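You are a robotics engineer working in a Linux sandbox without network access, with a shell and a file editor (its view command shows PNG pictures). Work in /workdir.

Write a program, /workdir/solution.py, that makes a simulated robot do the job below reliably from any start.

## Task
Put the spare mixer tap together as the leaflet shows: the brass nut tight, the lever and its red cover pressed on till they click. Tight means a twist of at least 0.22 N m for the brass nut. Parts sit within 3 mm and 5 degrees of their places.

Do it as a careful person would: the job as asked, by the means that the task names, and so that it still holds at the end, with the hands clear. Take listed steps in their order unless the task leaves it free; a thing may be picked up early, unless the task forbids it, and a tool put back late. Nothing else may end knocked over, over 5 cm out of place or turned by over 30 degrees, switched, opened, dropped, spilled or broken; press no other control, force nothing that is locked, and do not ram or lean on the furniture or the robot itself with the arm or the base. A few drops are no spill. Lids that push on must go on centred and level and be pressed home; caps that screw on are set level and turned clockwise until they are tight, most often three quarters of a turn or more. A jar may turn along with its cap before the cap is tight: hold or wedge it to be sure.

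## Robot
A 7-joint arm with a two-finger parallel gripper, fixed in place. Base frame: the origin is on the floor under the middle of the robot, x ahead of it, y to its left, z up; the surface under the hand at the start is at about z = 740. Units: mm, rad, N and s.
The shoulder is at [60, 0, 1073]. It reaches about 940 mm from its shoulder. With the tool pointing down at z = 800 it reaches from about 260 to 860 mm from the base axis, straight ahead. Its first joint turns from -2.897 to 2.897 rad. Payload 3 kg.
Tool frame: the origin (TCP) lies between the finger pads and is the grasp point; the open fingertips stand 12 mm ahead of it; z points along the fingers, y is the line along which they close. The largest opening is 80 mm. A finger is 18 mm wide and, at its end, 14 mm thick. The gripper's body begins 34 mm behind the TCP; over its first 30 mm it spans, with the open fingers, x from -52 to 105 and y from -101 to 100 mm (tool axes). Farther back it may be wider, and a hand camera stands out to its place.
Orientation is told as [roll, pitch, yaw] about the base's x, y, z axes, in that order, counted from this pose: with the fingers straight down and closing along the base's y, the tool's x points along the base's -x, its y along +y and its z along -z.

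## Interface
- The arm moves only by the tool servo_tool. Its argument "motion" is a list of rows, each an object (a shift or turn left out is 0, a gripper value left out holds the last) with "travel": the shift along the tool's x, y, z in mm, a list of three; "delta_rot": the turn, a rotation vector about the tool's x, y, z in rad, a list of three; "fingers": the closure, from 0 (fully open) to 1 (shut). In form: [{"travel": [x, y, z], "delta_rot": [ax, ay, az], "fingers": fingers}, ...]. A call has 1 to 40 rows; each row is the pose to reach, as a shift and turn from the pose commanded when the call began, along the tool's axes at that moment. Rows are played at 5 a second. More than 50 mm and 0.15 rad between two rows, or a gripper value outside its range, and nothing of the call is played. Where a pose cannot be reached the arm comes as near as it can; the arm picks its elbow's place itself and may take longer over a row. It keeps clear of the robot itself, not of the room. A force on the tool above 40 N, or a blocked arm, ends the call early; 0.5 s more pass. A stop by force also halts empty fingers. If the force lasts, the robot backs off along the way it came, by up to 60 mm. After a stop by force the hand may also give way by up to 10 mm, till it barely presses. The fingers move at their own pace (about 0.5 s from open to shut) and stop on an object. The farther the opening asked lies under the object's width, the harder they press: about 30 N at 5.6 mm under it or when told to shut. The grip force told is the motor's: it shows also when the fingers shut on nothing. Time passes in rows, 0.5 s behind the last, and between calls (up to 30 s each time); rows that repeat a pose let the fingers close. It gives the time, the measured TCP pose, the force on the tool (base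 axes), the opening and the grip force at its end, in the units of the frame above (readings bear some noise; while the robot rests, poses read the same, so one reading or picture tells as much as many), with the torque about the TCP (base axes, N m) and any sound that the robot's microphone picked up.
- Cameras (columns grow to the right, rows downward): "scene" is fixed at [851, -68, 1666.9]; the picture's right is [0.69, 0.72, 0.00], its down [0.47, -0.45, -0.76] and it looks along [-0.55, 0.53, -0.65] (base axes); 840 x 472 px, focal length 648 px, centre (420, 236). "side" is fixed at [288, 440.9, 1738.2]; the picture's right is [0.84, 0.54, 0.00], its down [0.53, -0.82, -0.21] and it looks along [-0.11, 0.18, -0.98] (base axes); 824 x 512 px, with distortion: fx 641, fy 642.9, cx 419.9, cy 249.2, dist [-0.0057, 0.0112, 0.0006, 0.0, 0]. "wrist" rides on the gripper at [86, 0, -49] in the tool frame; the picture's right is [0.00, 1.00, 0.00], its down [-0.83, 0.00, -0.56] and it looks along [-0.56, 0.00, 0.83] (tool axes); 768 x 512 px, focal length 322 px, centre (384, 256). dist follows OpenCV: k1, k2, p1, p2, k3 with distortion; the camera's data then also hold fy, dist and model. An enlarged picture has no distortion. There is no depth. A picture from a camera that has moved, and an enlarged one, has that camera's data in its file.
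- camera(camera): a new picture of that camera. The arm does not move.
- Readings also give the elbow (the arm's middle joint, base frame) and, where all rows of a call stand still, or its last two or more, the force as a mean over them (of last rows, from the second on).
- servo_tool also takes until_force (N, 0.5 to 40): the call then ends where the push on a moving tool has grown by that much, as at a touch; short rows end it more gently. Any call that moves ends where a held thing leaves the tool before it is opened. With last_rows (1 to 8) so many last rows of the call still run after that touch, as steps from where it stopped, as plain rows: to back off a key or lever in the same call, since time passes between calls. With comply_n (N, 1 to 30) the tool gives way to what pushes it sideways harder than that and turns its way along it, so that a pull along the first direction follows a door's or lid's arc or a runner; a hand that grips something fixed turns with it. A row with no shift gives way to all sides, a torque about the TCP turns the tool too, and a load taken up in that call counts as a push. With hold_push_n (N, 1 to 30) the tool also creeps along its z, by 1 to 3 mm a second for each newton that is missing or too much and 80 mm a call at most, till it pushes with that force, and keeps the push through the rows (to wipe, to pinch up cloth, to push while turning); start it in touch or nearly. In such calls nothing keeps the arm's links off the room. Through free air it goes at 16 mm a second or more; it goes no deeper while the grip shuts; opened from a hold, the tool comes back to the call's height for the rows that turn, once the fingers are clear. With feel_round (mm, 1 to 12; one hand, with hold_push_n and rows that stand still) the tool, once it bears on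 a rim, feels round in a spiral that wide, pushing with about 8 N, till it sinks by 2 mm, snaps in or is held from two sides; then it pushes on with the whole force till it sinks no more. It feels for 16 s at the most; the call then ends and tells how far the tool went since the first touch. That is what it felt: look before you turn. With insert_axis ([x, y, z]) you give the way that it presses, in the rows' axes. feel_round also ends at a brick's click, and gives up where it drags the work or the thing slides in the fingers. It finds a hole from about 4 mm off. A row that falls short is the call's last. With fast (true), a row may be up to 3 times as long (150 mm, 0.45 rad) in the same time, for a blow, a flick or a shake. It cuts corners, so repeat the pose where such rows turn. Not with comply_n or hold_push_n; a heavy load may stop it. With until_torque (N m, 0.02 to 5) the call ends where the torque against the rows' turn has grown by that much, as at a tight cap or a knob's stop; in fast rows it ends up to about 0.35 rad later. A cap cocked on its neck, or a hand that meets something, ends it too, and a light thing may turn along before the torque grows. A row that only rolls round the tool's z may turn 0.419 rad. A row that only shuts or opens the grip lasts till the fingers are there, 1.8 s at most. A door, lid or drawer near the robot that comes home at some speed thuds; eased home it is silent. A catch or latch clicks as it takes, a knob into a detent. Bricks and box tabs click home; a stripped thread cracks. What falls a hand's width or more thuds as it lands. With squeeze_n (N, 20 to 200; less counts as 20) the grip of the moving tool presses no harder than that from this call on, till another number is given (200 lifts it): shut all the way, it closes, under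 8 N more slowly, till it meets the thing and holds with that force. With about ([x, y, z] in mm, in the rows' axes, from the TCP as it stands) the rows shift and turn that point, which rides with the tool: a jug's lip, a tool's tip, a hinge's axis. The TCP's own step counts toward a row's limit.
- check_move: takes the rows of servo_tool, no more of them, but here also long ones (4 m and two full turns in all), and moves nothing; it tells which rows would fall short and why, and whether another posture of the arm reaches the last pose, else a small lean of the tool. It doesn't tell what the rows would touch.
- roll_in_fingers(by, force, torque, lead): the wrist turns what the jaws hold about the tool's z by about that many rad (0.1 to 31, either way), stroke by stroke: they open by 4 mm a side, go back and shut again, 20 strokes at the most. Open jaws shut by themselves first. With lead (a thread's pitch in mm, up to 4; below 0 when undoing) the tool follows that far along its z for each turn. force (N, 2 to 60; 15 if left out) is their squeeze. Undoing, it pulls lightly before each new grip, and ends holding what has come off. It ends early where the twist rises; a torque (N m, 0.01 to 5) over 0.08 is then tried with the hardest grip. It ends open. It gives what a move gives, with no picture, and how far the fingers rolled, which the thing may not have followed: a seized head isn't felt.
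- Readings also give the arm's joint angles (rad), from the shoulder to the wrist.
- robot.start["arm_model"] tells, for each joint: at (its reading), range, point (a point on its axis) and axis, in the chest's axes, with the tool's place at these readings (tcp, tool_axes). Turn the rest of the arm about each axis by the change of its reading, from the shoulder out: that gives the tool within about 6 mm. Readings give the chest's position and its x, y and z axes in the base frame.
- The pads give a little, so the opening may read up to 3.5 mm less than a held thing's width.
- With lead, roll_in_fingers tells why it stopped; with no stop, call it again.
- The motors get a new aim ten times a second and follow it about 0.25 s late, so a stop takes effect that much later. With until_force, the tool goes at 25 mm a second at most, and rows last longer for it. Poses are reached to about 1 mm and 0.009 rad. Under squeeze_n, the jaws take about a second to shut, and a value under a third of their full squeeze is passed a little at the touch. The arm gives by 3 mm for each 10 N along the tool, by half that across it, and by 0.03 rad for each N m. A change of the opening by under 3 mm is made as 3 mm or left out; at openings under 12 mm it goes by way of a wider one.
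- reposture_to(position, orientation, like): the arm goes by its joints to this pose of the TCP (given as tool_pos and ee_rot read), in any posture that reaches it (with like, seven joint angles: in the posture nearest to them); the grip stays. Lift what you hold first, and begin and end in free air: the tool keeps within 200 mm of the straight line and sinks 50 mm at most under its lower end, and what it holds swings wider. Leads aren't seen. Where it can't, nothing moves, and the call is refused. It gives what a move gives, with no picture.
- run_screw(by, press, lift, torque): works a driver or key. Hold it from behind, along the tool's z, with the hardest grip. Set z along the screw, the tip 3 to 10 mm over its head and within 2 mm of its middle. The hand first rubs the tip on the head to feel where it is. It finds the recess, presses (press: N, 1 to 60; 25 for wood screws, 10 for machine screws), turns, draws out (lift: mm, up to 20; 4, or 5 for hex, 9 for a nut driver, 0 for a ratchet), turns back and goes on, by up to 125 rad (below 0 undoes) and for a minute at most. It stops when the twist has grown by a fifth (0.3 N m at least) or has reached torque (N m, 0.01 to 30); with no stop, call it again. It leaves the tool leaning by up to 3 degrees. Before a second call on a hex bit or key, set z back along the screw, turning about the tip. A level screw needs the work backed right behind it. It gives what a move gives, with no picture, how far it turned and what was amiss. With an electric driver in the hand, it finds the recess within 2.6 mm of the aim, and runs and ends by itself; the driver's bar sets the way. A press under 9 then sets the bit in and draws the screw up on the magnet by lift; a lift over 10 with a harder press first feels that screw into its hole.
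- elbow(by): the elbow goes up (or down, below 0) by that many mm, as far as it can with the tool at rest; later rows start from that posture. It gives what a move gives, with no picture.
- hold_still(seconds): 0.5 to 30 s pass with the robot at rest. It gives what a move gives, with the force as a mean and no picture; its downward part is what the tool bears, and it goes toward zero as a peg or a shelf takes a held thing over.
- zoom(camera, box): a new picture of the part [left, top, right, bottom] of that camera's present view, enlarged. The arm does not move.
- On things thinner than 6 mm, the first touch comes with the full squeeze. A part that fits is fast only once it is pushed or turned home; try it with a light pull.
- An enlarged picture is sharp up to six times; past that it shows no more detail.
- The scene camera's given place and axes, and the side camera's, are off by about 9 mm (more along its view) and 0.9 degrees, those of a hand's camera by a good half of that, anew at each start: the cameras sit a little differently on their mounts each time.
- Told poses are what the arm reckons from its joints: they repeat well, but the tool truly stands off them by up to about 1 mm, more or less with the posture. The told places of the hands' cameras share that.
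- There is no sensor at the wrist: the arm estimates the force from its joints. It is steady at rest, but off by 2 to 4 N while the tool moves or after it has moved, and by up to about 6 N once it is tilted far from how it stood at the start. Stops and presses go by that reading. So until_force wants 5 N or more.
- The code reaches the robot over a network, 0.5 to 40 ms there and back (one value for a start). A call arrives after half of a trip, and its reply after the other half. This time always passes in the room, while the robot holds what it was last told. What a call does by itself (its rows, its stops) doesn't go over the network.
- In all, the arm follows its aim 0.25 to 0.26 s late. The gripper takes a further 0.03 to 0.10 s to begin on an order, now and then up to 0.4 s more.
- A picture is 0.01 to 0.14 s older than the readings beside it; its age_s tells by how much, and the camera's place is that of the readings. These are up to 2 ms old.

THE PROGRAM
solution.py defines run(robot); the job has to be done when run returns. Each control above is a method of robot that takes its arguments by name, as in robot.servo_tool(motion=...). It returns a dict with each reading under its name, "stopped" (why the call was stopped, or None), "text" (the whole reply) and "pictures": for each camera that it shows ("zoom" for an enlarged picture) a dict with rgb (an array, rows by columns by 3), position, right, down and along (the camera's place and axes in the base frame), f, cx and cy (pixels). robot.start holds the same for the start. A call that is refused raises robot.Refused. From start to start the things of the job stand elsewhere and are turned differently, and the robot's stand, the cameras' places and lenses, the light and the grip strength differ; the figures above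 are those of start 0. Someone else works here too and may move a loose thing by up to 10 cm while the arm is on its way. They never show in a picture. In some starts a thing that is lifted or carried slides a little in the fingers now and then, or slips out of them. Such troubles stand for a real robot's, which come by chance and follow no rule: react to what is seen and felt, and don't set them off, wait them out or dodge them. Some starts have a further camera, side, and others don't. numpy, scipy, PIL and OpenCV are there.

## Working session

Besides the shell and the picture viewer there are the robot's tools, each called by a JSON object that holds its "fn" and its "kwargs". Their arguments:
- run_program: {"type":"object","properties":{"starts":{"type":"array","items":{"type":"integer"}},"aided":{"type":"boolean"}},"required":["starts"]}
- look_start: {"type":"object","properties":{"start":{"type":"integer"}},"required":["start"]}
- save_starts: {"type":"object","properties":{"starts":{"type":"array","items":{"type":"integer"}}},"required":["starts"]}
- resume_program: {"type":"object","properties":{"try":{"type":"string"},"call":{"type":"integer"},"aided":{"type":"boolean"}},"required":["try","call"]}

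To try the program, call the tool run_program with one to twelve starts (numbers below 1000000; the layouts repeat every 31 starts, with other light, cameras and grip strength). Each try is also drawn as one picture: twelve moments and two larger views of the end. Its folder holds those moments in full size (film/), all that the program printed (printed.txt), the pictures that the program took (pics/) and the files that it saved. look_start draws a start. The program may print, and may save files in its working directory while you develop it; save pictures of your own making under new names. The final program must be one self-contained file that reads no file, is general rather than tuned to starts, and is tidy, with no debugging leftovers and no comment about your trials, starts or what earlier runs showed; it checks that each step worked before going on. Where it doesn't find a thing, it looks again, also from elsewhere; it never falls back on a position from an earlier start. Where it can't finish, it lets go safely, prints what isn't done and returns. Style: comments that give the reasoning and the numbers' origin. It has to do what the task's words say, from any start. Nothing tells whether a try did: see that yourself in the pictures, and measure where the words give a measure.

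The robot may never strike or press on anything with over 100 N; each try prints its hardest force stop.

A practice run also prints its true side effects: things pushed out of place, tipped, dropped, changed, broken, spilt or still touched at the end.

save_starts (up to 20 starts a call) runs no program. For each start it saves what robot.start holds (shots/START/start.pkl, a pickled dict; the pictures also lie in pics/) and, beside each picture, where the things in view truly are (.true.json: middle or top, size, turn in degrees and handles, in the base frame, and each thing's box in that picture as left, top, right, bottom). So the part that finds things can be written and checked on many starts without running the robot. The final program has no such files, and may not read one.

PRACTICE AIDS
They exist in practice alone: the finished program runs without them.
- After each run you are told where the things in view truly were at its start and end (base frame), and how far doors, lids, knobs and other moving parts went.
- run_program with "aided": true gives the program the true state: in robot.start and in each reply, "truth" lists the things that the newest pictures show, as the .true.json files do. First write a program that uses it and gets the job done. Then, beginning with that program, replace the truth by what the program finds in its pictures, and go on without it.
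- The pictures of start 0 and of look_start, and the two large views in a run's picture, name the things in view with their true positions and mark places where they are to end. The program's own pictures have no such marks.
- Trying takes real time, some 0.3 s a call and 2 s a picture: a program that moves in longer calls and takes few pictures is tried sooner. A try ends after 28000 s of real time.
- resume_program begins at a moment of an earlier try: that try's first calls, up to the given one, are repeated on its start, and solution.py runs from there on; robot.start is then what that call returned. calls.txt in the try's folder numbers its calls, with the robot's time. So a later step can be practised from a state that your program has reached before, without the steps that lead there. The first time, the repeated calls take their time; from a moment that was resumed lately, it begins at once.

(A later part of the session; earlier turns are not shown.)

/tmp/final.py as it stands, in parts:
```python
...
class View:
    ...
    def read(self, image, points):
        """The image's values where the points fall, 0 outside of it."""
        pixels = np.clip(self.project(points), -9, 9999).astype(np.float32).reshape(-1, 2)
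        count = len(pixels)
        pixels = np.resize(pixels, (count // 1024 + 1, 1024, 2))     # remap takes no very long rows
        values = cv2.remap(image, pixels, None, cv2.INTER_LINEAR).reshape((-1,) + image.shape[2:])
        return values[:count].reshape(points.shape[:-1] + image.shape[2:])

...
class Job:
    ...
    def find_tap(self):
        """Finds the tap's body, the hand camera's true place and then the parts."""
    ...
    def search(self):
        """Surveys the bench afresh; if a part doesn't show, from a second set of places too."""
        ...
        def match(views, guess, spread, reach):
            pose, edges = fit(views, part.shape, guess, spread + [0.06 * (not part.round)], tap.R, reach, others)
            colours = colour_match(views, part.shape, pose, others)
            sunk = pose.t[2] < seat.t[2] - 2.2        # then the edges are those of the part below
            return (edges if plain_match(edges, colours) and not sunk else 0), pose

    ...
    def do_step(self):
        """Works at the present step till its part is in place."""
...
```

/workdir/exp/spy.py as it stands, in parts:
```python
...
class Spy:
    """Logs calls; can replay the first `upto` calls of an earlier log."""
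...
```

```bash
cd /workdir; export OMP_NUM_THREADS=1; cat > t81.py <<'E'
from h import *
import io,contextlib,traceback
run_=sys.argv[1]
spy=Spy(None,run_,10**6); spy.quiet=True; job=Job(spy)
buf=io.StringIO()
try:
    with contextlib.redirect_stdout(buf):
        job.find_tap()
        for job.step in range(10): job.do_step()
except BaseException as e:
    print(buf.getvalue()[-1500:]); traceback.print_exc(); print(spy.n,len(spy.old))
E
time python t81.py 039_start59; cat src/b_shapes.py | sed -n 120,254p
```

```text
0.3] [-1.   -0.01  0.  ]
      miss [-0.5  0.3 -0.5] [0. 0. 0.]
      miss [ 0.93  0.16 -0.6 ] [ 1.96 -0.39  5.48]
      miss [-0.07 -0.34  0.5 ] [-0.   -0.   -3.52]
      miss [0.03 0.06 2.4 ] [-0.   -0.   -3.52]
      miss [ 0.  -0.1 -0.2] [0. 0. 0.]
      miss [0.2 0.  0.1] [0. 0. 0.]
===== 3 dome cover [577.22 376.94 740.  ] [ 0.59  0.45 21.24] 73.4
      miss [-1.37  0.53 -0.49] [ 0.42  2.6  -0.45]
AGAIN dome cover [496.59 717.91 739.98] [ 0.14  3.76 -0.02] [-0. -0.  0.] 0.07 0.03145350515842438
TROUBLE the dome cover isn't where it was
      miss [ 0.3  -0.12  0.  ] [-1.35  1.48  2.22]
      miss [-0.17 -0.68 -0.5 ] [ 3.59 -0.38 -3.78]
      miss [-0.95  0.1  -1.1 ] [-1.67 -4.71  2.22]
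      miss [-0.02  0.01  0.5 ] [-0.22  5.38  2.21]
      miss [0.02 0.32 0.4 ] [ 0.02 -2.   -1.78]
      miss [ 0.35 -0.59 -0.4 ] [ 0.    0.   -0.78]
FOUND slip ring False (np.float64(1.28), array([234.16, 423.32, 741.63]), 0.0)
FOUND dome cover False (np.float64(0.95), array([424.98, 764.55, 740.02]), 0.0)
FOUND cartridge False (np.float64(1.04), array([583.47, 608.79, 739.89]), 0.0)
FOUND spout False (np.float64(1.08), array([ -5.7 , 570.87, 752.65]), 0.01)
FOUND lever False (np.float64(1.08), array([499.51, 484.99, 739.87]), 0.0)
FOUND brass nut False (np.float64(0.98), array([313.65, 742.01, 738.89]), 0.0)
FOUND red cover False (np.float64(1.22), array([379.02, 388.55, 740.57]), 0.0)
      miss [ 0.09  0.93 -0.1 ] [ 4.38 -0.88  0.26]
      miss [-0.54 -0.63  0.2 ] [-4.87  1.13  1.92]

135 137


def ring(count):
    angles = np.arange(count) * 2 * np.pi / count
    return np.c_[np.cos(angles), np.sin(angles), np.zeros(count)]


def rod(start, end, radius, stuff):
    span = np.array(end, float) - start
    length = np.linalg.norm(span)
    return Turned([(0, 0), (radius, 0), (radius, length), (0, length)], stuff, at=start, axis=span)


def washer(inner, outer, height, stuff):
    return Turned([(inner, 0), (outer, 0), (outer, height), (inner, height)], stuff, rims=(0, 1, 2, 3))


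class Shape:
    """A rigid thing made of solids, with points spread over its surface."""
    SIGHT = np.r_[0.9:12:0.9, 12:60:2.4, 60:160:5]       # where a line of sight is tested for cover

    def __init__(self, *solids, step=3.0):
        self.solids = solids
        bodies = [s for s in solids if not isinstance(s, Lines)]
        skins = [s.skin(step) for s in bodies]
        points, normals = (np.vstack(v) for v in zip(*skins))
        stuff = np.concatenate([[s.stuff] * len(p) for s, (p, _) in zip(bodies, skins)])
        bare = ~self.holds(points + 0.8 * normals)
        self.points, self.normals, self.stuff = points[bare], normals[bare], stuff[bare]
        self.middle, self.size = (self.points.min(0) + self.points.max(0)) / 2, np.ptp(self.points, axis=0)

    def holds(self, points):
        return np.any([s.holds(points) for s in self.solids], 0)

    def hides(self, points, eye):
        return self.holds(points[:, None] + unit(eye - points)[:, None] * self.SIGHT[:, None]).any(1)

    def edges(self, eye, up, step):
        points, along = (np.vstack(v) for v in zip(*[s.edges(eye, up, step) for s in self.solids]))
        seen = ~self.hides(points, eye)
        return points[seen], along[seen]


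# The kit's sizes were measured with the hand camera. Each part's origin is the middle of its bottom face,
# z is up as it sits in the tap, and the spout's pipe and the lever's handle point along -x.
PLATE_TOP, POST_TOP = 10.0, 115.0
BODY = Shape(
    Turned([(0, PLATE_TOP), (20.55, PLATE_TOP), (20.55, 100), (20.55, 113.8), (17.85, 114), (17.85, 85), (0, 85)],
           'brass', rims=(2, 3, 4)),
    Block((-50, -50, 0), (50, 50, 10.6), 'dark', rounding=0.5),
    Block((-72, -12.2, 0), (-49.5, 12.2, 1.7), 'chrome'), Block((49.5, -12.2, 0), (72, 12.2, 1.7), 'chrome'), step=4.0)

SHAPES = {
    'base seal': Shape(washer(21.3, 28.45, 5, 'black')),
    'plinth ring': Shape(Turned([(21.3, 0), (29.8, 0), (28.1, 13.7), (21.3, 13.7)], 'chrome', rims=(0, 1, 2, 3))),
    'slip ring': Shape(washer(21.1, 28.1, 5, 'white')),
    'spout': Shape(
        Turned([(21.1, 0), (27.5, 0), (27.5, 55), (21.1, 55)], 'chrome', rims=(0, 1, 2, 3)),
        rod((-26, 0, 26), (-143, 0, 76.5), 9.8, 'chrome'), rod((-143, 0, 76.5), (-158, 0, 76), 9.8, 'chrome'),
        rod((-158, 0, 76), (-164, 0, 63), 9.8, 'chrome'), rod((-164, 0, 63), (-164, 0, 50), 9.8, 'chrome'),
        Turned([(0, 40), (11.5, 40), (11.5, 51), (0, 51)], 'chrome', rims=(1, 2), at=(-164, 0, 0))),
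    'cartridge': Shape(
        Turned([(0, 0), (16.5, 0), (17.4, 0.9), (17.4, 33.7), (0, 33.7)], 'blue', rims=(2, 3)),
        Turned([(0, 33.7), (11.55, 33.7), (11.55, 48.8), (10.5, 49.8), (0, 49.8)], 'white', rims=(1, 2)),
        Turned([(0, 49.8), (4.5, 49.8), (4.5, 66.8), (3.5, 67.8), (0, 67.8)], 'white', rims=(1, 3)), step=2.0),
    'brass nut': Shape(Turned([(21, 0), (24.85, 0), (24.85, 16), (24.2, 16.8), (12.25, 16.8), (12.25, 11.6),
                               (21, 11.6)], 'brass', rims=(0, 1, 3, 4, 5))),
    'dome cover': Shape(Turned([(26.5, 0), (28.7, 0), (28.7, 24), (27.3, 29), (24, 33), (18.5, 35.3), (12.7, 36.1),
                                (12.7, 33.8), (22, 31), (26.5, 24)], 'chrome', rims=(0, 1, 6))),
    'lever': Shape(
        Turned([(0, 0), (22, 0), (21, 22), (18, 25), (0, 25)], 'chrome', rims=(1, 2, 3)),
        Turned([(0, 25), (3.8, 25), (3.8, 30), (2.8, 31), (0, 31)], 'brass', rims=(3,)),
        Block((-80, -8.9, -6.5), (0, 8.9, 0), 'chrome', Pose(turn(Y * 0.18), (-18, 0, 20.8)), rounding=2.0), step=2.5),
    'red cover': Shape(Turned([(0, 7), (4.1, 7), (4.1, 0.5), (4.8, 0), (8.9, 0), (8.9, 9.8), (6, 13), (0, 13)], 'red',
                              rims=(2, 4, 5, 6)), step=2.0),
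}

LEAFLET = ('base seal', 'plinth ring', 'slip ring', 'spout', 'slip ring', 'cartridge', 'brass nut', 'dome cover',
           'lever', 'red cover')

# A place to grip: a cylinder by its middle, axis, half length and width. `offset` shifts it along the fingers'
# line, to take a ring by its wall. The rubber seal is only taken that way, as it goes oval in a grip across it.
# On a `flat` hold the fingers close within 0.45 rad of the part's y, which keeps them inside the friction cone.
Hold = namedtuple('Hold', 'middle axis half width offset flat', defaults=(0.0, False))

# How a part goes on: it is taken by its first hold with the TCP at one of `heights` over its bottom. Its bottom
# is then `over` the bench when it clears the tap, meets what guides it at `entry`, and is let go at `release`.
Recipe = namedtuple('Recipe', 'holds heights over entry release')
RECIPES = {
    'base seal': Recipe([Hold(Z * 2.5, Z, 2.5, 9, 23.9)], (14,), POST_TOP, POST_TOP, 110),
    # The hand's face lies 34 behind the TCP, so a ring can be carried only some 40 down the post.
    'plinth ring': Recipe([Hold(Z * 7, Z, 7, 58.5), Hold(Z * 7, Z, 7, 10, 24.1)], (14.5,), POST_TOP, POST_TOP, 72),
    'slip ring': Recipe([Hold(Z * 2.5, Z, 2.5, 56.2), Hold(Z * 2.5, Z, 2.5, 9, 23.6)],
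                        (9.5, 12.8), POST_TOP, POST_TOP, 77),
    'spout': Recipe([Hold(Z * 27.5, Z, 27.5, 55), Hold(np.array([-62, 0, 41.5]), unit([-117, 0, 50.5]), 24, 19.6)],
                    (48,), POST_TOP, POST_TOP, 36),
    'cartridge': Recipe([Hold(Z * 42, Z, 8, 23.1), Hold(Z * 17, Z, 16, 34.8)], (48,), POST_TOP, POST_TOP, 83),
    'brass nut': Recipe([Hold(Z * 8, Z, 8, 49.7)], (16,), 153, 124, 107),
    'dome cover': Recipe([Hold(Z * 12, Z, 12, 57.4)], (26,), 153, 124, 94),
    'lever': Recipe([Hold(Z * 11, Z, 11, 43), Hold(np.array([-60, 0, 25.1]), turn(Y * 0.18) @ X, 35, 17.8, flat=True),
                     Hold(Z * 28, Z, 3, 7.6)], (18,), 153, 153, 130),
    'red cover': Recipe([Hold(Z * 5, Z, 5, 17.8)], (14,), 167, 167, 157),
}
# Where each part's bottom ends up over the bench, in the leaflet's order: the sum of the heights below it.
SEATS = (12, 17, 31.8, 37, 93, 85, 106.7, 97.2, 136.4, 161.4)

# What else stands on the bench. The rings start on the board's rail, the spout at times on its two pegs.
BOARD_TOP, RAIL_TOP = 12.0, 20.0
BOARD = Shape(Block((-85, -135, 0), (85, 135, BOARD_TOP), 'dark'),
              Block((37, -120, BOARD_TOP), (53, 120, RAIL_TOP), 'dark'),
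              Turned([(0, 12), (19, 12), (19, 52), (0, 52)], 'dark', rims=(2,), at=(-45, -90, 0)),
              Turned([(0, 12), (9, 12), (9, 52), (0, 52)], 'dark', rims=(2,), at=(-45, 74, 0)), step=5.0)
POT = Shape(Turned([(0, 0), (27.5, 0), (27.5, 95), (25, 95), (25, 4), (0, 4)], 'teal', rims=(1, 2, 3)), step=5.0)
KNOB = Shape(Turned([(0, 0), (7, 2), (12, 9), (12, 16), (7, 23), (0, 25)], 'teal'), step=4.0)


def finger_edges(opening):
    """The crisp edges of both fingers as the hand camera sees them, in the tool frame."""
    ends = np.array([[(7.6, 1.5, 10.1), (7.6, 13, 10.1)],         # outline of the tip
                     [(8.4, 9.3, -5), (7.7, 9.6, 8.5)],           # black pad against white finger
                     [(-8.7, 0.8, -5.7), (-8.7, 7.3, -5.7)],      # far edge of the pad's back
                     [(-8.7, -0.1, -5), (-8.7, -0.1, 0)],         # far edge of the pad's face
                     [(-7.5, 8.05, -5.9), (7, 8.05, -5.9)]])      # pad's back against the finger
    ends = ends + [0, opening / 2, 0]
    return Lines(np.vstack([ends, ends * [1, -1, 1]]))


def finger_blocks(opening):
    """Pads and shanks of both fingers in the tool frame: 18 wide, 14 thick, ending 12 past the TCP."""
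    blocks = []
    for side in (1, -1):
        for inner, outer, half, back, front in ((0, 14.5, 9, -7, 12), (8, 26, 10.5, -36, -7)):
            y = sorted(side * (opening / 2 + np.array([inner, outer])))
            blocks.append(Block((-half, y[0], back), (half, y[1], front), 'black'))
    return blocksTraceback (most recent call last):
  File "/workdir/t81.py", line 9, in <module>
    for job.step in range(10): job.do_step()
                               ~~~~~~~~~~~^^
  File "/workdir/src/h_job.py", line 511, in do_step
    part, grasp, place = self.next_move()
                         ~~~~~~~~~~~~~~^^
  File "/workdir/src/h_job.py", line 456, in next_move
    self.search()
    ~~~~~~~~~~~^^
  File "/workdir/src/h_job.py", line 92, in search
    self.take_stock(pictures)
    ~~~~~~~~~~~~~~~^^^^^^^^^^
  File "/workdir/src/h_job.py", line 101, in take_stock
    self.examine(part, guess)
    ~~~~~~~~~~~~^^^^^^^^^^^^^
  File "/workdir/src/h_job.py", line 53, in examine
    self.bench.tell_way_up(part, guess, views)
    ~~~~~~~~~~~~~~~~~~~~~~^^^^^^^^^^^^^^^^^^^^
  File "/workdir/src/f_find.py", line 305, in tell_way_up
    found += [weigh(resting(turn(tilt * way))) for tilt in (0.7, np.pi - 0.7) for way in ring(8)]
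              ~~~~~^^^^^^^^^^^^^^^^^^^^^^^^^^^
  File "/workdir/src/f_find.py", line 293, in weigh
    colours = stands_out(views, part.shape, pose) and colour_match(views, part.shape, pose, others)
              ~~~~~~~~~~^^^^^^^^^^^^^^^^^^^^^^^^^
  File "/workdir/src/f_find.py", line 38, in stands_out
    points, stuffs, weights = marks(shape, Pose(pose.R))
                              ~~~~~^^^^^^^^^^^^^^^^^^^^^
  File "/workdir/src/f_find.py", line 26, in marks
    clear = some(np.flatnonzero(cKDTree(points[:, :2]).query(beside[:, :2])[0] > 6), count)
  File "/workdir/src/f_find.py", line 7, in some
    return items[np.linspace(0, len(items) - 1, count).astype(int)]
           ~~~~~^^^^^^^^^^^^^^^^^^^^^^^^^^^^^^^^^^^^^^^^^^^^^^^^^^^
IndexError: index 0 is out of bounds for axis 0 with size 0

real	1m6.804s
user	1m13.084s
sys	0m1.427s
```

```bash
cd /workdir; cat lg.sh; sh lg.sh 039_start52 | tail -60
```

```text
# usage: lg.sh RUN  -> compact log
for d in runs/$1*; do echo "#### $d"; grep -E '^===== |WAYS|PUSH|PINCH|AGAIN|HELD|SEAT|TROUBLE|TAP|TWIST|roll_in|Stopped|put together|Error|REFUSED|leant|blocked|left the tool|heard|feel_round|reposture|limit at' $d/printed.txt | python -c "
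import sys,re
for l in sys.stdin:
    l=l.rstrip()
    if l.startswith(('AGAIN','SEAT','HELD')):
        t=l.split(']')[-1].split(); e=float(t[0]); v=[abs(float(x)) for x in re.findall(r'\[([^\]]*)\]',l)[1 if l[0]=='A' else 0].split()]
        if e<.45 and re.search(r' 2 \[',l) or e>(.44 if 'spout' in l else .66) and max(v)<(3 if l[0]=='A' else 1.3) and not re.search(r' 2 \[',l): continue
    if l.startswith('=====') and 'mount' in l: print('=',l.split()[1],end=' '); continue
    if l.startswith('  ['): l=l.split(']')[0]+'] '+re.split(r' w[0-9.]+/[0-9.]+ ',l)[-1].replace('the twist at the wrist rose to the torque asked for','TW').replace('stopped in row','s')
    if l.startswith('TAP'): l='TAP q='+l.split(']')[1].split()[1][:4]
    if l.startswith('TWIST'): print('tw%.2f(z%.2f)'%(float(l.split()[1]),float(l.split()[2])),end=' '); continue
    print(l[:170])
"; done
#### runs/039_start52
TAP q=0.83
= 0   [31] s 2: the held thing left the tool; the commanded pose is now the measured one
TROUBLE the base seal slipped in the fingers
SEAT base seal 2 [-2.75  2.96 93.35] [-42.08   5.83  38.71] 0.48 0.6275104880332947
SEAT base seal 2 [-3.49  5.84 96.93] [-46.84  -6.6   47.36] 0.92 0.9664671421051025
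WAYS base seal [(0, 0.45, 1.11, [590.0, 406.0, 769.0]), (0, 0.41, 2.1, [590.0, 410.0, 771.0]), (0, 0.19, 0.91, [590.0, 398.0, 771.0]), (0, 0.19, 2.3, [588.0, 398.0, 770.0
WAYS base seal [(0, 0.14, 2.35, [208.0, 148.0, 761.0]), (0, 0.13, 0.56, [207.0, 152.0, 761.0]), (0, 0.13, 2.6, [206.0, 144.0, 760.0]), (0, 0.13, 2.38, [205.0, 145.0, 760.
===== 0 base seal [326.07 271.31 740.9 ] [ 11.19 -21.14  14.87] 17
= 0 HELD base seal [-1.28 -0.3  -1.52] [ 2.33  0.01 -0.01] 0.9
SEAT base seal 1 [-0.5   0.22 -0.86] [ 0.09 -0.28 -0.  ] 0.26 0.04834633320569992
SEAT base seal 2 [-0.42  0.77 84.23] [2.3  2.48 0.02] 0.45 0.5758345127105713
SEAT base seal 2 [ 0.44 -0.17 69.95] [-8.57 -7.18  0.51] 0.85 0.9230940341949463
SEAT base seal 2 [ 0.45 -0.16 69.83] [-8.55 -7.16  0.23] 0.85 0.9148666858673096
SEAT base seal 2 [ 0.46 -0.14 69.71] [-8.52 -7.14  0.18] 0.85 0.9076128005981445
SEAT base seal 2 [ 0.47 -0.13 69.6 ] [-8.49 -7.13  0.12] 0.85 0.9019742012023926
SEAT base seal 2 [ 2.27 -0.13 53.52] [2.88 3.14 0.04] 0.46 0.5647141933441162
SEAT base seal 2 [ 2.3 -0.1 53.1] [2.63 3.34 0.04] 0.46 0.5509568452835083
= 1 = 2 ===== 3 red cover [326.07 271.31 740.1 ] [-0. -0. 13.] 33.8
===== 3 lever [725.09 -62.69 740.  ] [-57.67  -0.    32.14] 33.8
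  [180] s 6: the held thing left the tool; the commanded pose is now the measured one
TROUBLE the lever slipped in the fingers
WAYS lever [(1, 0.72, 0.0, [699.0, -35.0, 757.0]), (1, 0.72, 0.0, [699.0, -35.0, 757.0]), (1, 0.16, 3.04, [698.0, -33.0, 748.0]), (0, 0.28, 1.6, [695.0, -32.0, 761.0])]
= 3 = 4 = 5 = 6   [274] fingers rolled: 17.977 | strokes: 7
  [278] fingers rolled: 1.1 | strokes: 3 | stopped: TW
tw0.60(z0.16) = 7 HELD dome cover [-0.24 -0.08  2.1 ] [ 0.01  0.13 -0.  ] 0.8
= 8   [341] heard: thud | s 13: the held thing left the tool; the commanded pose is now the measured one
TROUBLE the lever slipped in the fingers
WAYS lever [(1, 0.86, 2.78, [786.0, 180.0, 757.0]), (1, 0.85, 2.77, [787.0, 180.0, 757.0]), (0, 0.3, 0.43, [790.0, 176.0, 763.0]), (0, 0.29, 0.43, [790.0, 176.0, 763.0])]
===== 8 lever [580.26 182.21 763.74] [-51.14  -1.65  19.43] 33.8
WAYS lever [(1, 0.85, 2.77, [479.0, 180.0, 756.0]), (1, 0.84, 2.76, [479.0, 180.0, 756.0]), (0, 0.32, 1.43, [476.0, 181.0, 762.0]), (0, 0.22, 1.63, [481.0, 180.0, 765.0])
===== 8 lever [531.16 214.25 781.04] [ 0.05  0.38 -3.06] 59
WAYS lever [(1, 0.74, 2.76, [483.0, 191.0, 756.0]), (1, 0.25, 2.98, [483.0, 191.0, 754.0]), (0, 0.27, 1.62, [481.0, 192.0, 761.0]), (0, 0.27, 0.16, [482.0, 196.0, 761.0])
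===== 8 lever [495.25 162.85 780.39] [-0.   -0.39  1.94] 59
WAYS lever [(0, 0.51, 1.55, [479.0, 202.0, 767.0]), (0, 0.51, 1.55, [479.0, 202.0, 768.0]), (0, 0.33, 1.61, [491.0, 203.0, 771.0]), (0, 0.33, 1.61, [491.0, 203.0, 765.0])
WAYS lever [(0, 0.52, 1.55, [480.0, 203.0, 767.0]), (0, 0.52, 1.55, [480.0, 203.0, 767.0]), (0, 0.33, 1.61, [492.0, 203.0, 770.0]), (0, 0.31, 1.61, [491.0, 203.0, 769.0])
Stopped: the lever wasn't found. Not done: lever, red cover.
```

```bash
cd /workdir; sh lg.sh 039_start58 | cut -c1-220 | head -150
```

```text
#### runs/039_start58
TAP q=0.80
= 0 ===== 1 plinth ring [679.12 -32.97 740.  ] [ 0.39  0.   15.06] 74.5
= 1 TROUBLE the fingers met something on their way to the plinth ring
WAYS plinth ring [(1, 0.78, 0.01, [680.0, -34.0, 746.0]), (1, 0.78, 0.01, [680.0, -34.0, 746.0]), (1, 0.44, 3.14, [679.0, -34.0, 747.0]), (0, 0.44, 3.14, [679.0, -34.0, 7
===== 1 plinth ring [484.26 177.78 740.  ] [ 0.36 -0.15 19.06] 74.5
= 1 TROUBLE the fingers met something on their way to the plinth ring
WAYS plinth ring [(1, 0.78, 0.01, [486.0, 177.0, 746.0]), (1, 0.78, 0.01, [486.0, 177.0, 746.0]), (1, 0.44, 3.13, [486.0, 177.0, 747.0]), (0, 0.44, 3.13, [486.0, 177.0, 7
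===== 1 plinth ring [696.6  -65.93 740.  ] [ 0.39  0.   19.06] 74.5
= 1 TROUBLE the fingers met something on their way to the plinth ring
WAYS plinth ring [(1, 0.76, 0.01, [698.0, -67.0, 746.0]), (1, 0.76, 0.01, [698.0, -67.0, 746.0]), (1, 0.27, 3.07, [699.0, -67.0, 745.0]), (1, 0.26, 3.07, [699.0, -67.0, 7
===== 1 spout [444.13 243.75 746.66] [-0.73  0.1  41.24] 71
= 1 AGAIN plinth ring [688.76 -63.48 739.94] [-8.89  3.23 -0.06] [ 0. -0.  0.] 0.82 0.9414035677909851
TROUBLE the plinth ring lies 9 mm from where it was
= 1 = 2 ===== 3 lever [696.97 -27.97 740.  ] [-84.36   2.86  36.54] 33.8
= 3 = 4 = 5   [263] s 5: the held thing left the tool; the commanded pose is now the measured one
TROUBLE the cartridge slipped in the fingers
WAYS cartridge [(1, 0.84, 1.57, [825.0, 272.0, 757.0]), (1, 0.84, 1.57, [825.0, 271.0, 757.0]), (1, 0.84, 1.57, [825.0, 271.0, 758.0]), (0, 0.26, 1.6, [822.0, 266.0, 756.
===== 5 cartridge [471.44 172.39 757.44] [-0.66  4.98 45.34] 39.1
WAYS cartridge [(1, 0.85, 1.57, [497.0, 193.0, 757.0]), (1, 0.85, 1.57, [497.0, 192.0, 757.0]), (1, 0.85, 1.57, [497.0, 192.0, 757.0]), (0, 0.23, 1.59, [497.0, 193.0, 757
===== 5 cartridge [484.26 177.79 742.72] [ 0.    1.41 54.49] 39.1
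= 5 = 6 HELD brass nut [-0.1   0.01  1.63] [0.02 0.54 0.  ] 0.88
  [365] fingers rolled: 17.977 | strokes: 7
  [369] fingers rolled: 2.81 | strokes: 4 | stopped: TW
tw0.41(z0.13) = 7 = 8   [435] heard: thud | s 14: the held thing left the tool; the commanded pose is now the measured one
TROUBLE the lever slipped in the fingers
WAYS lever [(0, 0.08, 1.6, [294.0, 708.0, 762.0]), (0, 0.08, 1.58, [283.0, 708.0, 765.0]), (0, 0.07, 1.51, [289.0, 707.0, 765.0]), (0, 0.06, 0.06, [295.0, 706.0, 756.0])]
WAYS lever [(0, 0.16, 1.69, [623.0, 699.0, 764.0]), (0, 0.15, 1.62, [630.0, 690.0, 759.0]), (0, 0.15, 0.13, [631.0, 692.0, 755.0]), (0, 0.12, 3.0, [632.0, 688.0, 756.0])]
Stopped: the lever wasn't found. Not done: lever, red cover.
```

```bash
cd /workdir; grep -n -A32 '===== 1 plinth ring \[679' runs/039_start58/printed.txt | cut -c1-200 | grep -v miss; echo ......; grep -n -B3 -A20 '===== 1 plinth ring mount' runs/039_start58/printed.txt | cut -c1-220 | head -60
```

```text
80:===== 1 plinth ring [679.12 -32.97 740.  ] [ 0.39  0.   15.06] 74.5
81-  [40] t92.0 23  [499.0 248.8 815.4] [0.0 0.127 2.356] F[-0.9 1.5 1.6] T[-0.14 -0.02 0.11] w74.3/0.0 
83-  [41] pic
84-AGAIN plinth ring [503.68 245.18 739.84] [-0.69  1.12 -0.16] [0. 0. 0.] 0.84 0.9231971502304077
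85-  [42] t93.4 3  [500.1 249.0 799.6] [-0.004 0.136 2.356] F[0.6 0.6 0.9] T[-0.18 0.06 0.08] w74.3/0.0 
87-  [43] t96.4 12 until_force=6.0 [503.3 245.4 757.8] [0.005 0.133 2.358] F[0.3 1.0 -0.2] T[-0.05 -0.03 0.13] w74.3/0.1 
89-  [44] t97.3 2 until_force=6.0 [504.3 244.6 755.4] [-0.002 0.129 2.356] F[0.1 2.6 -1.5] T[-0.29 -0.04 0.08] w74.3/0.0 
91-  [45] t98.6 3 squeeze_n=60 [504.3 244.5 755.3] [-0.002 0.129 2.356] F[-0.1 2.5 -1.5] T[-0.28 -0.07 0.09] w58.2/24.6 
92-  [46] t100.6 7 until_force=20 [503.7 244.6 771.1] [-0.002 0.131 2.356] F[0.1 -0.7 -3.2] T[0.03 0.03 0.04] w58.2/25.0 
94-  [47] t105.1 20  [679.9 -33.5 780.2] [0.002 0.129 1.808] F[-1.2 0.2 -0.5] T[-0.01 -0.11 0.2] w58.0/24.5 
96-  [48] t107.9 11 until_force=6.0 [680.1 -33.7 758.6] [0.0 0.128 1.8] F[-1.3 0.8 2.3] T[-0.09 -0.22 0.12] w57.8/24.2 
98-  [49] t109.6 9 until_force=6.0 [679.4 -33.1 756.1] [0.002 0.134 1.8] F[0.4 0.5 1.9] T[0.0 0.0 0.04] w57.8/23.3 stopped in row 6: FORCE
100-  [50] t110.5 2  [679.3 -33.2 758.3] [0.002 0.134 1.8] F[1.5 0.8 1.0] T[-0.05 0.06 -0.01] w57.8/24.1 
102-  [51] t111.9 3  [679.3 -33.2 758.3] [0.002 0.134 1.8] F[1.4 0.9 1.6] T[-0.05 0.05 -0.01] w74.8/0.0 
103-  [52] t114.0 8  [677.5 -26.1 817.0] [0.002 0.134 1.8] F[-0.1 1.1 0.4] T[-0.16 -0.01 0.06] w74.8/0.0 
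105-===== 1 plinth ring mount [ 0.   0.  14.5] 74.5
106-  [53] t118.6 20  [679.0 -32.0 814.5] [-0.005 -0.003 -0.032] F[-0.8 0.9 -1.0] T[-0.13 0.0 0.2] w74.8/0.0 
108-  [54] pic
109-AGAIN plinth ring [680.15 -33.42 740.02] [ 0.97 -1.13  0.02] [ 0. -0.  0.] 0.76 0.7425451874732971
110-  [55] t120.0 3  [680.4 -33.7 799.6] [0.007 0.002 -0.03] F[0.1 2.2 1.1] T[-0.27 0.12 0.26] w74.8/0.0 
112-  [56] t121.3 12 until_force=6.0 [681.0 -33.7 795.3] [0.009 0.002 -0.03] F[1.1 1.4 0.4] T[-0.15 0.12 0.25] w74.8/0.1 stopped in row 4: FORCE
......
102-  [51] t111.9 3  [679.3 -33.2 758.3] [0.002 0.134 1.8] F[1.4 0.9 1.6] T[-0.05 0.05 -0.01] w74.8/0.0 
103-  [52] t114.0 8  [677.5 -26.1 817.0] [0.002 0.134 1.8] F[-0.1 1.1 0.4] T[-0.16 -0.01 0.06] w74.8/0.0 
104-      miss [-0.1  -0.73 -0.76] [0. 0. 0.]
105:===== 1 plinth ring mount [ 0.   0.  14.5] 74.5
106-  [53] t118.6 20  [679.0 -32.0 814.5] [-0.005 -0.003 -0.032] F[-0.8 0.9 -1.0] T[-0.13 0.0 0.2] w74.8/0.0 
107-      miss [-0.18  0.29 -0.  ] [-5.09 -2.84  0.85]
108-  [54] pic
109-AGAIN plinth ring [680.15 -33.42 740.02] [ 0.97 -1.13  0.02] [ 0. -0.  0.] 0.76 0.7425451874732971
110-  [55] t120.0 3  [680.4 -33.7 799.6] [0.007 0.002 -0.03] F[0.1 2.2 1.1] T[-0.27 0.12 0.26] w74.8/0.0 
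111-      miss [ 0.25 -0.28  0.1 ] [7.06 1.78 2.85]
112-  [56] t121.3 12 until_force=6.0 [681.0 -33.7 795.3] [0.009 0.002 -0.03] F[1.1 1.4 0.4] T[-0.15 0.12 0.25] w74.8/0.1 stopped in row 4: FORCE
113-      miss [ 0.85 -0.28 37.8 ] [9.06 1.72 2.85]
114-  [57] t122.5 3  [681.0 -33.7 795.4] [0.007 0.001 -0.032] F[0.9 1.5 -0.1] T[-0.18 0.12 0.25] w74.8/0.1 
115-  [58] t124.6 8  [680.4 -33.7 855.1] [0.007 0.002 -0.03] F[-0.7 1.5 -0.8] T[-0.16 -0.11 0.18] w74.8/0.0 
116-      miss [-0.65  0.42 -0.3 ] [0.03 1.   2.  ]
117-TROUBLE the fingers met something on their way to the plinth ring
118-  [59] t128.2 15  [658.9 95.9 1079.7] [-0.005 0.002 0.148] F[0.4 1.3 -1.7] T[-0.15 -0.05 0.15] w79.8/0.0 
119-      miss [ 0.33  1.26 -0.3 ] [-5.25  1.22 -8.8 ]
120-  [60] pic
121-  [61] t130.4 8  [476.8 126.9 1079.0] [-0.002 -0.007 0.304] F[0.5 -0.7 -0.4] T[0.12 0.08 0.02] w79.8/0.0 
122-      miss [-0.14 -0.62 -1.  ] [ 0.16 -7.28  7.19]
123-  [62] pic
124-  [63] t133.2 11  [575.6 388.4 1079.8] [0.005 0.004 0.646] F[-0.7 1.7 -1.0] T[-0.28 -0.19 0.1] w79.8/0.0 
125-      miss [ 0.08 -0.91 -0.2 ] [ 1.58  6.2  -0.82]
--
178-  [88] t202.5 3  [484.8 177.9 764.4] [-0.003 0.136 2.428] F[0.4 1.4 1.1] T[-0.08 0.07 0.04] w74.3/0.1 
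179-  [89] t204.7 8  [478.4 183.1 823.8] [-0.003 0.136 2.426] F[0.1 1.2 -0.1] T[-0.24 0.09 0.04] w74.3/0.0 
180-      miss [-0.13  0.01 -0.05] [ 0.  0. -2.]
181:===== 1 plinth ring mount [ 0.   0.  14.5] 74.5
182-  [90] t209.7 22  [484.8 177.7 814.2] [0.0 0.002 0.335] F[-1.6 0.9 0.7] T[-0.13 -0.14 0.16] w74.3/0.0 
183-      miss [-0.18  0.23 -0.3 ] [-0.66  1.89  1.66]
184-  [91] pic
185-AGAIN plinth ring [486.47 177.56 739.96] [ 1.49  0.09 -0.04] [ 0. -0.  0.] 0.84 0.8425379395484924
186-  [92] t211.1 3  [486.5 177.6 799.8] [0.0 0.002 0.335] F[1.8 1.8 0.4] T[-0.28 0.2 0.12] w74.3/0.0 
187-      miss [0.03 0.04 0.3 ] [-0.66  1.89  1.66]
188-  [93] t212.3 12 until_force=6.0 [486.9 176.9 796.5] [0.002 0.002 0.335] F[1.9 0.5 4.1] T[0.04 0.18 0.07] w74.3/0.0 stopped in row 3: FORCE
189-      miss [ 0.43 -0.66 39.  ] [1.23 2.55 1.66]
190-  [94] t213.4 3  [486.8 177.1 796.5] [0.0 0.002 0.335] F[2.0 0.4 2.4] T[-0.02 0.15 0.07] w74.1/0.0 
191-  [95] t215.6 8  [486.5 177.3 856.2] [0.0 0.002 0.335] F[-0.2 0.5 0.1] T[-0.07 0.04 0.17] w74.3/0.1 
192-      miss [-0.41  0.16 -0.3 ] [0. 0. 0.]
193-TROUBLE the fingers met something on their way to the plinth ring
194-  [96] t219.3 16  [658.4 93.4 1080.5] [0.0 0.0 0.159] F[1.3 0.7 1.0] T[-0.13 0.14 0.15] w80.0/0.1 
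195-      miss [-0.17 -1.24  0.5 ] [0.   0.   2.19]
196-  [97] pic
197-  [98] t221.6 8  [476.6 128.3 1079.4] [0.007 -0.004 0.288] F[0.5 1.5 1.3] T[-0.16 0.12 0.1] w80.0/0.1 
198-      miss [-0.34  0.78 -0.6 ] [ 7.86 -1.81 -8.79]
199-  [99] pic
200-  [100] t224.4 11  [574.4 390.2 1078.4] [-0.002 0.002 0.653] F[-0.8 -0.7 -0.3] T[-0.08 -0.08 0.1] w80.0/0.0 
201-      miss [-1.12  0.89 -1.6 ] [-2.8   0.38  6.2 ]
--
254-  [126] t290.3 3  [696.9 -66.3 756.9] [0.003 0.131 1.869] F[2.6 1.8 0.7] T[-0.2 0.34 0.02] w74.3/0.0 
255-  [127] t292.4 8  [694.6 -58.4 816.5] [0.003 0.131 1.869] F[1.3 1.1 -1.0] T[-0.03 0.12 0.14] w74.3/0.1 
256-      miss [-0.17  0.36  0.11] [0. 0. 0.]
257:===== 1 plinth ring mount [ 0.   0.  14.5] 74.5
258-  [128] t297.2 21  [697.3 -66.1 814.6] [0.0 0.002 -0.091] F[0.1 1.4 -0.9] T[-0.14 -0.04 0.13] w74.3/0.1 
259-      miss [ 0.07 -0.52  0.1 ] [0.19 1.99 3.89]
260-  [129] t298.4 elbow by=400 [697.3 -66.2 814.6] [0.0 0.003 -0.091] F[1.1 -0.3 -1.8] T[0.01 0.09 0.19] w74.3/0.0 out of reach approached as far as the arm can: row 1
261-  [130] pic
262-AGAIN plinth ring [697.82 -67.   739.93] [ 0.58 -1.41 -0.07] [ 0. -0.  0.] 0.82 0.8093771934509277
263-  [131] t299.9 3  [698.1 -67.0 799.3] [0.0 0.002 -0.099] F[1.3 -0.1 0.8] T[0.05 0.19 0.24] w74.3/0.0 
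```

```bash
cd /workdir; grep -n -B14 -A6 '^  \[435\]' runs/039_start58/printed.txt | cut -c1-240; ls runs/039_start58; ls runs/039_start58/film
```

```text
822-  [427] t945.5 26  [696.8 -26.6 818.5] [0.005 0.0 -1.564] F[-0.7 1.7 0.2] T[-0.16 -0.11 0.1] w59.4/0.1 
823-      miss [-0.03  0.32  0.5 ] [ 0.03 -5.    0.17]
824-  [428] t946.6 elbow by=400 [696.6 -26.5 818.2] [0.005 0.0 -1.564] F[-1.1 2.4 -1.1] T[-0.17 -0.07 0.06] w59.4/0.1 out of reach approached as far as the arm can: row 1
825-  [429] pic
826-AGAIN lever [696.97 -27.42 739.93] [ 0.14 -0.5  -0.07] [ 0.  0. -0.] 0.73 0.843122661113739
827-  [430] t948.0 3  [696.8 -27.7 803.4] [-0.007 -0.003 -1.564] F[-0.3 0.5 1.7] T[-0.09 0.0 0.12] w59.4/0.0 
828-      miss [-0.17 -0.28  0.4 ] [-3.04  6.98  1.18]
829-  [431] t950.9 12 until_force=6.0 [697.2 -27.0 760.8] [0.005 0.0 -1.564] F[0.2 0.3 1.3] T[-0.04 0.1 0.12] w59.4/0.2 
830-      miss [ 0.23  0.42 -0.2 ] [ 0.03 -5.    1.19]
831-  [432] t951.9 2 until_force=6.0 [697.1 -27.4 758.1] [-0.002 0.004 -1.569] F[2.7 1.2 -0.4] T[-0.16 0.32 0.12] w59.4/0.0 
832-      miss [0.13 0.02 0.1 ] [ 3.99  2.01 -3.81]
833-  [433] t953.2 3 squeeze_n=60 [697.0 -27.3 758.2] [-0.002 0.004 -1.569] F[2.6 1.2 -0.5] T[-0.17 0.32 0.12] w42.0/24.4 
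834-  [434] t955.1 7 until_force=20 [697.1 -27.7 774.1] [-0.002 0.004 -1.569] F[1.1 2.5 -1.7] T[-0.19 0.1 0.1] w42.0/24.8 
835-      miss [ 0.1 -0.4 -0.1] [0. 0. 0.]
836:  [435] t958.3 32  [695.4 41.0 925.1] [-0.002 0.0 -0.956] F[0.3 0.3 1.1] T[0.02 0.15 0.18] w0.0/19.9 heard: thud | stopped in row 14: the held thing left the tool; the commanded pose is now the measured one
837-      miss [ 131.29 -339.69   -0.26] [   2.27    1.93 2969.97]
838-TROUBLE the lever slipped in the fingers
839-  [436] t959.8 3  [695.6 41.1 925.1] [-0.002 0.0 -0.956] F[-1.0 0.8 0.8] T[-0.01 -0.01 0.19] w58.8/0.0 
840-  [437] t962.0 8  [695.7 41.0 984.9] [-0.002 0.0 -0.956] F[0.6 0.7 0.0] T[-0.12 0.16 0.13] w58.8/0.1 
841-      miss [ 0.   -0.17 -0.2 ] [0. 0. 0.]
842-  [438] t965.9 17  [658.6 94.6 1080.3] [-0.002 -0.004 0.159] F[-0.6 -0.1 0.2] T[-0.01 -0.1 0.08] w79.8/0.0 
calls.txt
film
film.png
log.pkl
pics
printed.txt
solution.py
00_0s.png
01_28s.png
02_78s.png
03_119s.png
04_182s.png
05_229s.png
06_298s.png
07_381s.png
08_478s.png
09_672s.png
10_888s.png
11_1045s.png
```

```bash
cd /workdir; cat > t82.py <<'E'
import re,glob,collections
import numpy as np
n=0; tot=0
for f in sorted(glob.glob('runs/03*/printed.txt')+glob.glob('runs/02[5-9]*/printed.txt')):
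    L=open(f).read().split('\n'); prev=None; ctx=''
    for i,l in enumerate(L):
        if l.startswith('====='): ctx=' '.join(l.split()[1:4])
        m=re.match(r'  \[(\d+)\] t[\d.]+ (\d+) (\S*) ?\[([^\]]*)\]',l)
        if not m: continue
        p=np.array(m.group(4).split(),float)
        if m.group(3)=='until_force=6.0':
            tot+=1
            if 'FORCE' in l:
                mm=re.search(r'miss \[([^\]]*)\]',L[i+1])
                left=np.linalg.norm(np.array(mm.group(1).split(),float)) if mm else -1
                if left>8: print(f[5:17],m.group(1),ctx,'rows',m.group(2),'went %.1f left %.1f z %.0f'%(np.linalg.norm(p-prev),left,p[2]),re.search(r'F\[[^\]]*\]',l).group(0)); n+=1
        prev=p
print(n,tot)
E
python t82.py
```

```text
027_start108 122 3 spout mount rows 22 went 28.9 left 43.8 z 868 F[-0.1 0.2 -1.6]
027_start124 127 3 cartridge [377.3 rows 13 went 8.4 left 20.0 z 805 F[0.2 -0.5 2.0]
027_start125 159 3 spout mount rows 21 went 51.5 left 20.1 z 843 F[-0.6 0.4 -0.1]
028_start103 94 1 plinth ring rows 13 went 13.9 left 22.6 z 849 F[0.9 1.1 2.1]
028_start103 129 3 dome cover rows 13 went 13.1 left 14.9 z 775 F[1.0 -0.9 5.1]
028_start103 173 3 spout mount rows 13 went 16.4 left 12.3 z 799 F[0.3 -0.5 3.9]
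028_start103 301 5 cartridge mount rows 10 went 13.8 left 11.2 z 882 F[2.7 0.5 1.6]
028_start106 123 3 spout [ rows 13 went 4.7 left 23.9 z 796 F[0.2 -0.8 -1.0]
028_start129 64 1 plinth ring rows 12 went 16.7 left 10.2 z 762 F[-1.6 -1.8 1.7]
029_start136 274 4 slip ring rows 8 went 6.1 left 11.4 z 851 F[-1.1 -0.8 0.6]
029_start136 295 4 slip ring rows 8 went 8.4 left 9.7 z 850 F[-1.3 0.5 2.5]
029_start136 318 4 slip ring rows 8 went 8.6 left 9.5 z 850 F[-1.2 -0.7 1.2]
029_start136 341 4 slip ring rows 8 went 9.2 left 8.9 z 850 F[-1.2 -1.2 1.0]
029_start136 362 4 slip ring rows 8 went 9.5 left 9.0 z 850 F[-0.3 -0.5 1.1]
029_start136 386 4 slip ring rows 8 went 4.2 left 13.0 z 853 F[-0.8 0.9 1.5]
029_start136 411 4 slip ring rows 8 went 8.6 left 9.6 z 850 F[-0.6 0.5 2.7]
029_start136 432 4 slip ring rows 8 went 7.3 left 10.3 z 850 F[-3.2 0.4 4.3]
029_start136 455 4 slip ring rows 8 went 9.4 left 8.7 z 849 F[-1.5 0.7 1.1]
029_start136 476 4 slip ring rows 8 went 9.2 left 9.7 z 850 F[0.0 -1.0 -0.7]
029_start136 500 4 slip ring rows 8 went 9.3 left 9.0 z 850 F[0.7 0.7 2.4]
029_start136 520 4 slip ring rows 10 went 2.9 left 8.5 z 867 F[-0.4 0.2 1.5]
029_start136 530 4 slip ring rows 8 went 8.3 left 9.5 z 850 F[-0.2 -0.1 3.8]
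029_start136 553 4 slip ring rows 8 went 9.4 left 9.3 z 850 F[0.5 -0.7 1.8]
029_start136 575 4 slip ring rows 8 went 9.4 left 8.7 z 850 F[-1.3 0.6 0.9]
029_start136 598 4 slip ring rows 8 went 9.1 left 9.3 z 850 F[-0.7 0.7 1.7]
029_start136 624 4 slip ring rows 8 went 8.9 left 9.2 z 850 F[-1.6 -0.2 1.4]
029_start136 648 4 slip ring rows 8 went 9.4 left 8.7 z 850 F[-0.2 -2.0 2.0]
029_start136 671 4 slip ring rows 8 went 8.4 left 9.2 z 850 F[-2.8 -1.1 2.1]
029_start136 691 4 slip ring rows 8 went 8.6 left 10.3 z 851 F[-0.2 0.1 -0.8]
031_start156 269 8 lever mount rows 8 went 2.2 left 14.8 z 906 F[-2.7 -0.3 0.4]
031_start157 102 1 plinth ring rows 13 went 23.6 left 12.8 z 839 F[0.7 3.4 -2.8]
031_start19/ 274 8 lever mount rows 7 went 3.3 left 9.7 z 901 F[0.9 -1.4 -1.3]
031_start20/ 126 3 cartridge [690.22 rows 14 went 0.9 left 31.3 z 817 F[1.3 0.1 1.5]
033_start165 59 1 plinth ring rows 13 went 21.4 left 14.7 z 841 F[1.2 0.7 -1.1]
033_start168 101 3 spout [ rows 13 went 7.3 left 21.7 z 794 F[-1.0 0.2 -3.1]
033_start169 261 8 lever mount rows 7 went 4.5 left 8.7 z 900 F[1.4 -0.5 -2.6]
033_start48/ 104 3 spout mount rows 13 went 14.7 left 13.7 z 799 F[-0.4 0.3 -2.4]
033_start48/ 317 8 lever mount rows 7 went 1.5 left 11.7 z 903 F[-0.9 0.6 -1.8]
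034_start199 523 8 lever mount rows 7 went 4.8 left 8.2 z 900 F[-2.4 -1.0 2.4]
034_start203 65 1 plinth ring rows 12 went 26.2 left 9.4 z 837 F[0.2 0.3 0.0]
035_start225 59 1 plinth ring rows 13 went 6.0 left 30.2 z 857 F[3.0 5.1 -1.1]
039_start54/ 70 1 plinth ring rows 13 went 25.7 left 11.0 z 838 F[2.6 1.7 -1.8]
039_start58/ 56 1 plinth ring rows 12 went 4.3 left 37.8 z 795 F[1.1 1.4 0.4]
039_start58/ 93 1 plinth ring rows 12 went 3.4 left 39.0 z 796 F[1.9 0.5 4.1]
039_start58/ 132 1 plinth ring rows 12 went 2.0 left 39.9 z 797 F[0.5 0.9 1.2]
45 4704
```

View /workdir/runs/039_start58/film.png

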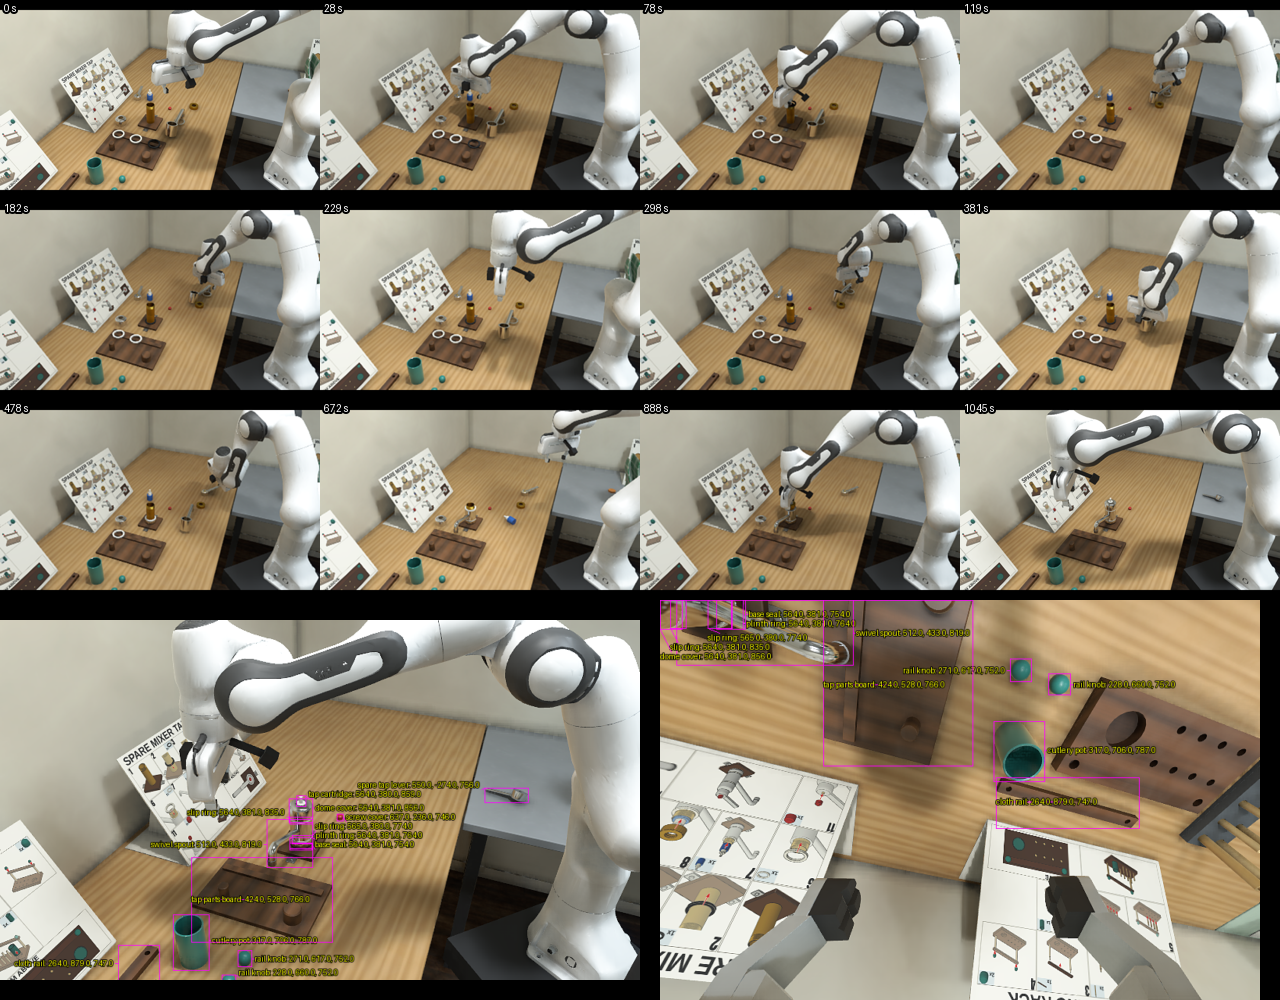

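```bash
cd /workdir; export OMP_NUM_THREADS=1; tail -30 runs/039_start52/solution.py; for d in runs/03[1-9]_*; do n=$(grep -c WAYS $d/printed.txt); [ -f $d/log.pkl ] && [ $n -gt 0 ] && echo -n "${d#runs/}:$n "; done; echo; cat exp/stress.py; nproc; free -g
```

```text
                s.log.append(s.old[s.n]); r = _unpack(s.old[s.n][2])
            else:
                if s.r is None: raise ReplayOver()
                try: r = getattr(s.r, name)(**k)
                except s.Refused as e:
                    s.n -= 1; print('REFUSED', name, e); raise
                s.log.append((name, k, _pack(r)))
            s.last = r
            if s.quiet: return r
            if name in ('camera', 'zoom'): print(f'  [{s.n}] pic')
            elif name != 'check_move':
                known = ('clock','tool_pos','ee_rot','wrist_','gripper_','joint','elbow','chest')
                extra = ' | '.join(l for l in r['text'].split('\n') if not l.startswith(known + ('stops so far', 'mean force'))).replace("the force on the tool changed by as much as was asked; the commanded pose now lies on the row's line, as far along as the tool got", 'FORCE')
                o = ','.join(f'{a}={b}' for a, b in k.items() if a != 'motion')
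                print(f"  [{s.n}] t{r['clock']} {len(k['motion']) if 'motion' in k else name} {o} {r['tool_pos']} {r['ee_rot']} F{r['wrist_force']} T{r['wrist_torque']} w{r['gripper_width']}/{r['gripper_force']} {extra}".replace(', ', ' '))
            else: print(f'  [{s.n}]', name, r['text'])
            return r
        return call
    def save(s): pickle.dump(s.log, open('log.pkl', 'wb'))
TN = {'screw cover': 'red cover', 'swivel spout': 'spout', 'spare tap lever': 'lever', 'tap cartridge': 'cartridge'}

_run = run
REPLAY = (None, 0)
def run(robot):
    spy = Spy(robot, *REPLAY); t0 = time.time()
    try: _run(spy)
    except Exception:
        import traceback; print(traceback.format_exc())
    finally:
        spy.save(); print('real', time.time() - t0); print('=' * 2500)
031_start157:3 031_start17:1 031_start19:2 031_start20:1 033_start162:2 033_start164:5 033_start168:1 033_start169:1 033_start48:2 034_start199:6 034_start202:2 035_start217:11 035_start219:4 035_start221:4 035_start223:6 035_start225:10 035_start229:4 036_start221:4 038_start28:1 039_start52:8 039_start53:6 039_start54:1 039_start56:1 039_start58:7 039_start60:1 039_start61:1 

_run = run
def run(robot):
    spy = Spy(robot); t0 = time.time()
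    rng = np.random.default_rng(int(abs(hash(tuple(robot.start['joint angles']))) % 10**6))
    dropped = set(); play = Arm.play; init = Job.__init__; J = []
    def init2(s, r): init(s, r); J.append(s)
    def play2(arm, poses, opening=None, **o):
        job = J[0]
        if job.part is not None and len(poses) > 12 and not o and id(job.part) not in dropped and rng.random() < 0.4:
            dropped.add(id(job.part)); k = int(rng.integers(1, len(poses)))
            print('TROUBLE forced drop', job.part.name, k, len(poses), job.bench.tap.inv()(poses[k].t))
            steps = [arm.tool.inv() @ p for p in (poses + poses[-1:] * 3)[:k + 3]]
            if len(steps) <= 40 and all(np.linalg.norm(turn_of(s.R)) < 2.9 for s in steps):
                rows = [dict(travel=s.t.tolist(), delta_rot=turn_of(s.R).tolist(), **({'fingers': max(0., 1 - (arm.opening + 7) / 80)} if j >= k - 1 else {})) for j, s in enumerate(steps)]
                arm.note(arm.robot.servo_tool(motion=rows)); play(arm, [arm.tool] * 3, 0); return False
        return play(arm, poses, opening, **o)
    Job.__init__ = init2; Arm.play = play2
    try: _run(spy)
    except Exception:
        import traceback; print(traceback.format_exc())
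    finally:
        spy.save(); print('real', time.time() - t0); print('=' * 2500)
1
               total        used        free      shared  buff/cache   available
Mem:               3           0           3           0           0           3
Swap:              0           0           0
```

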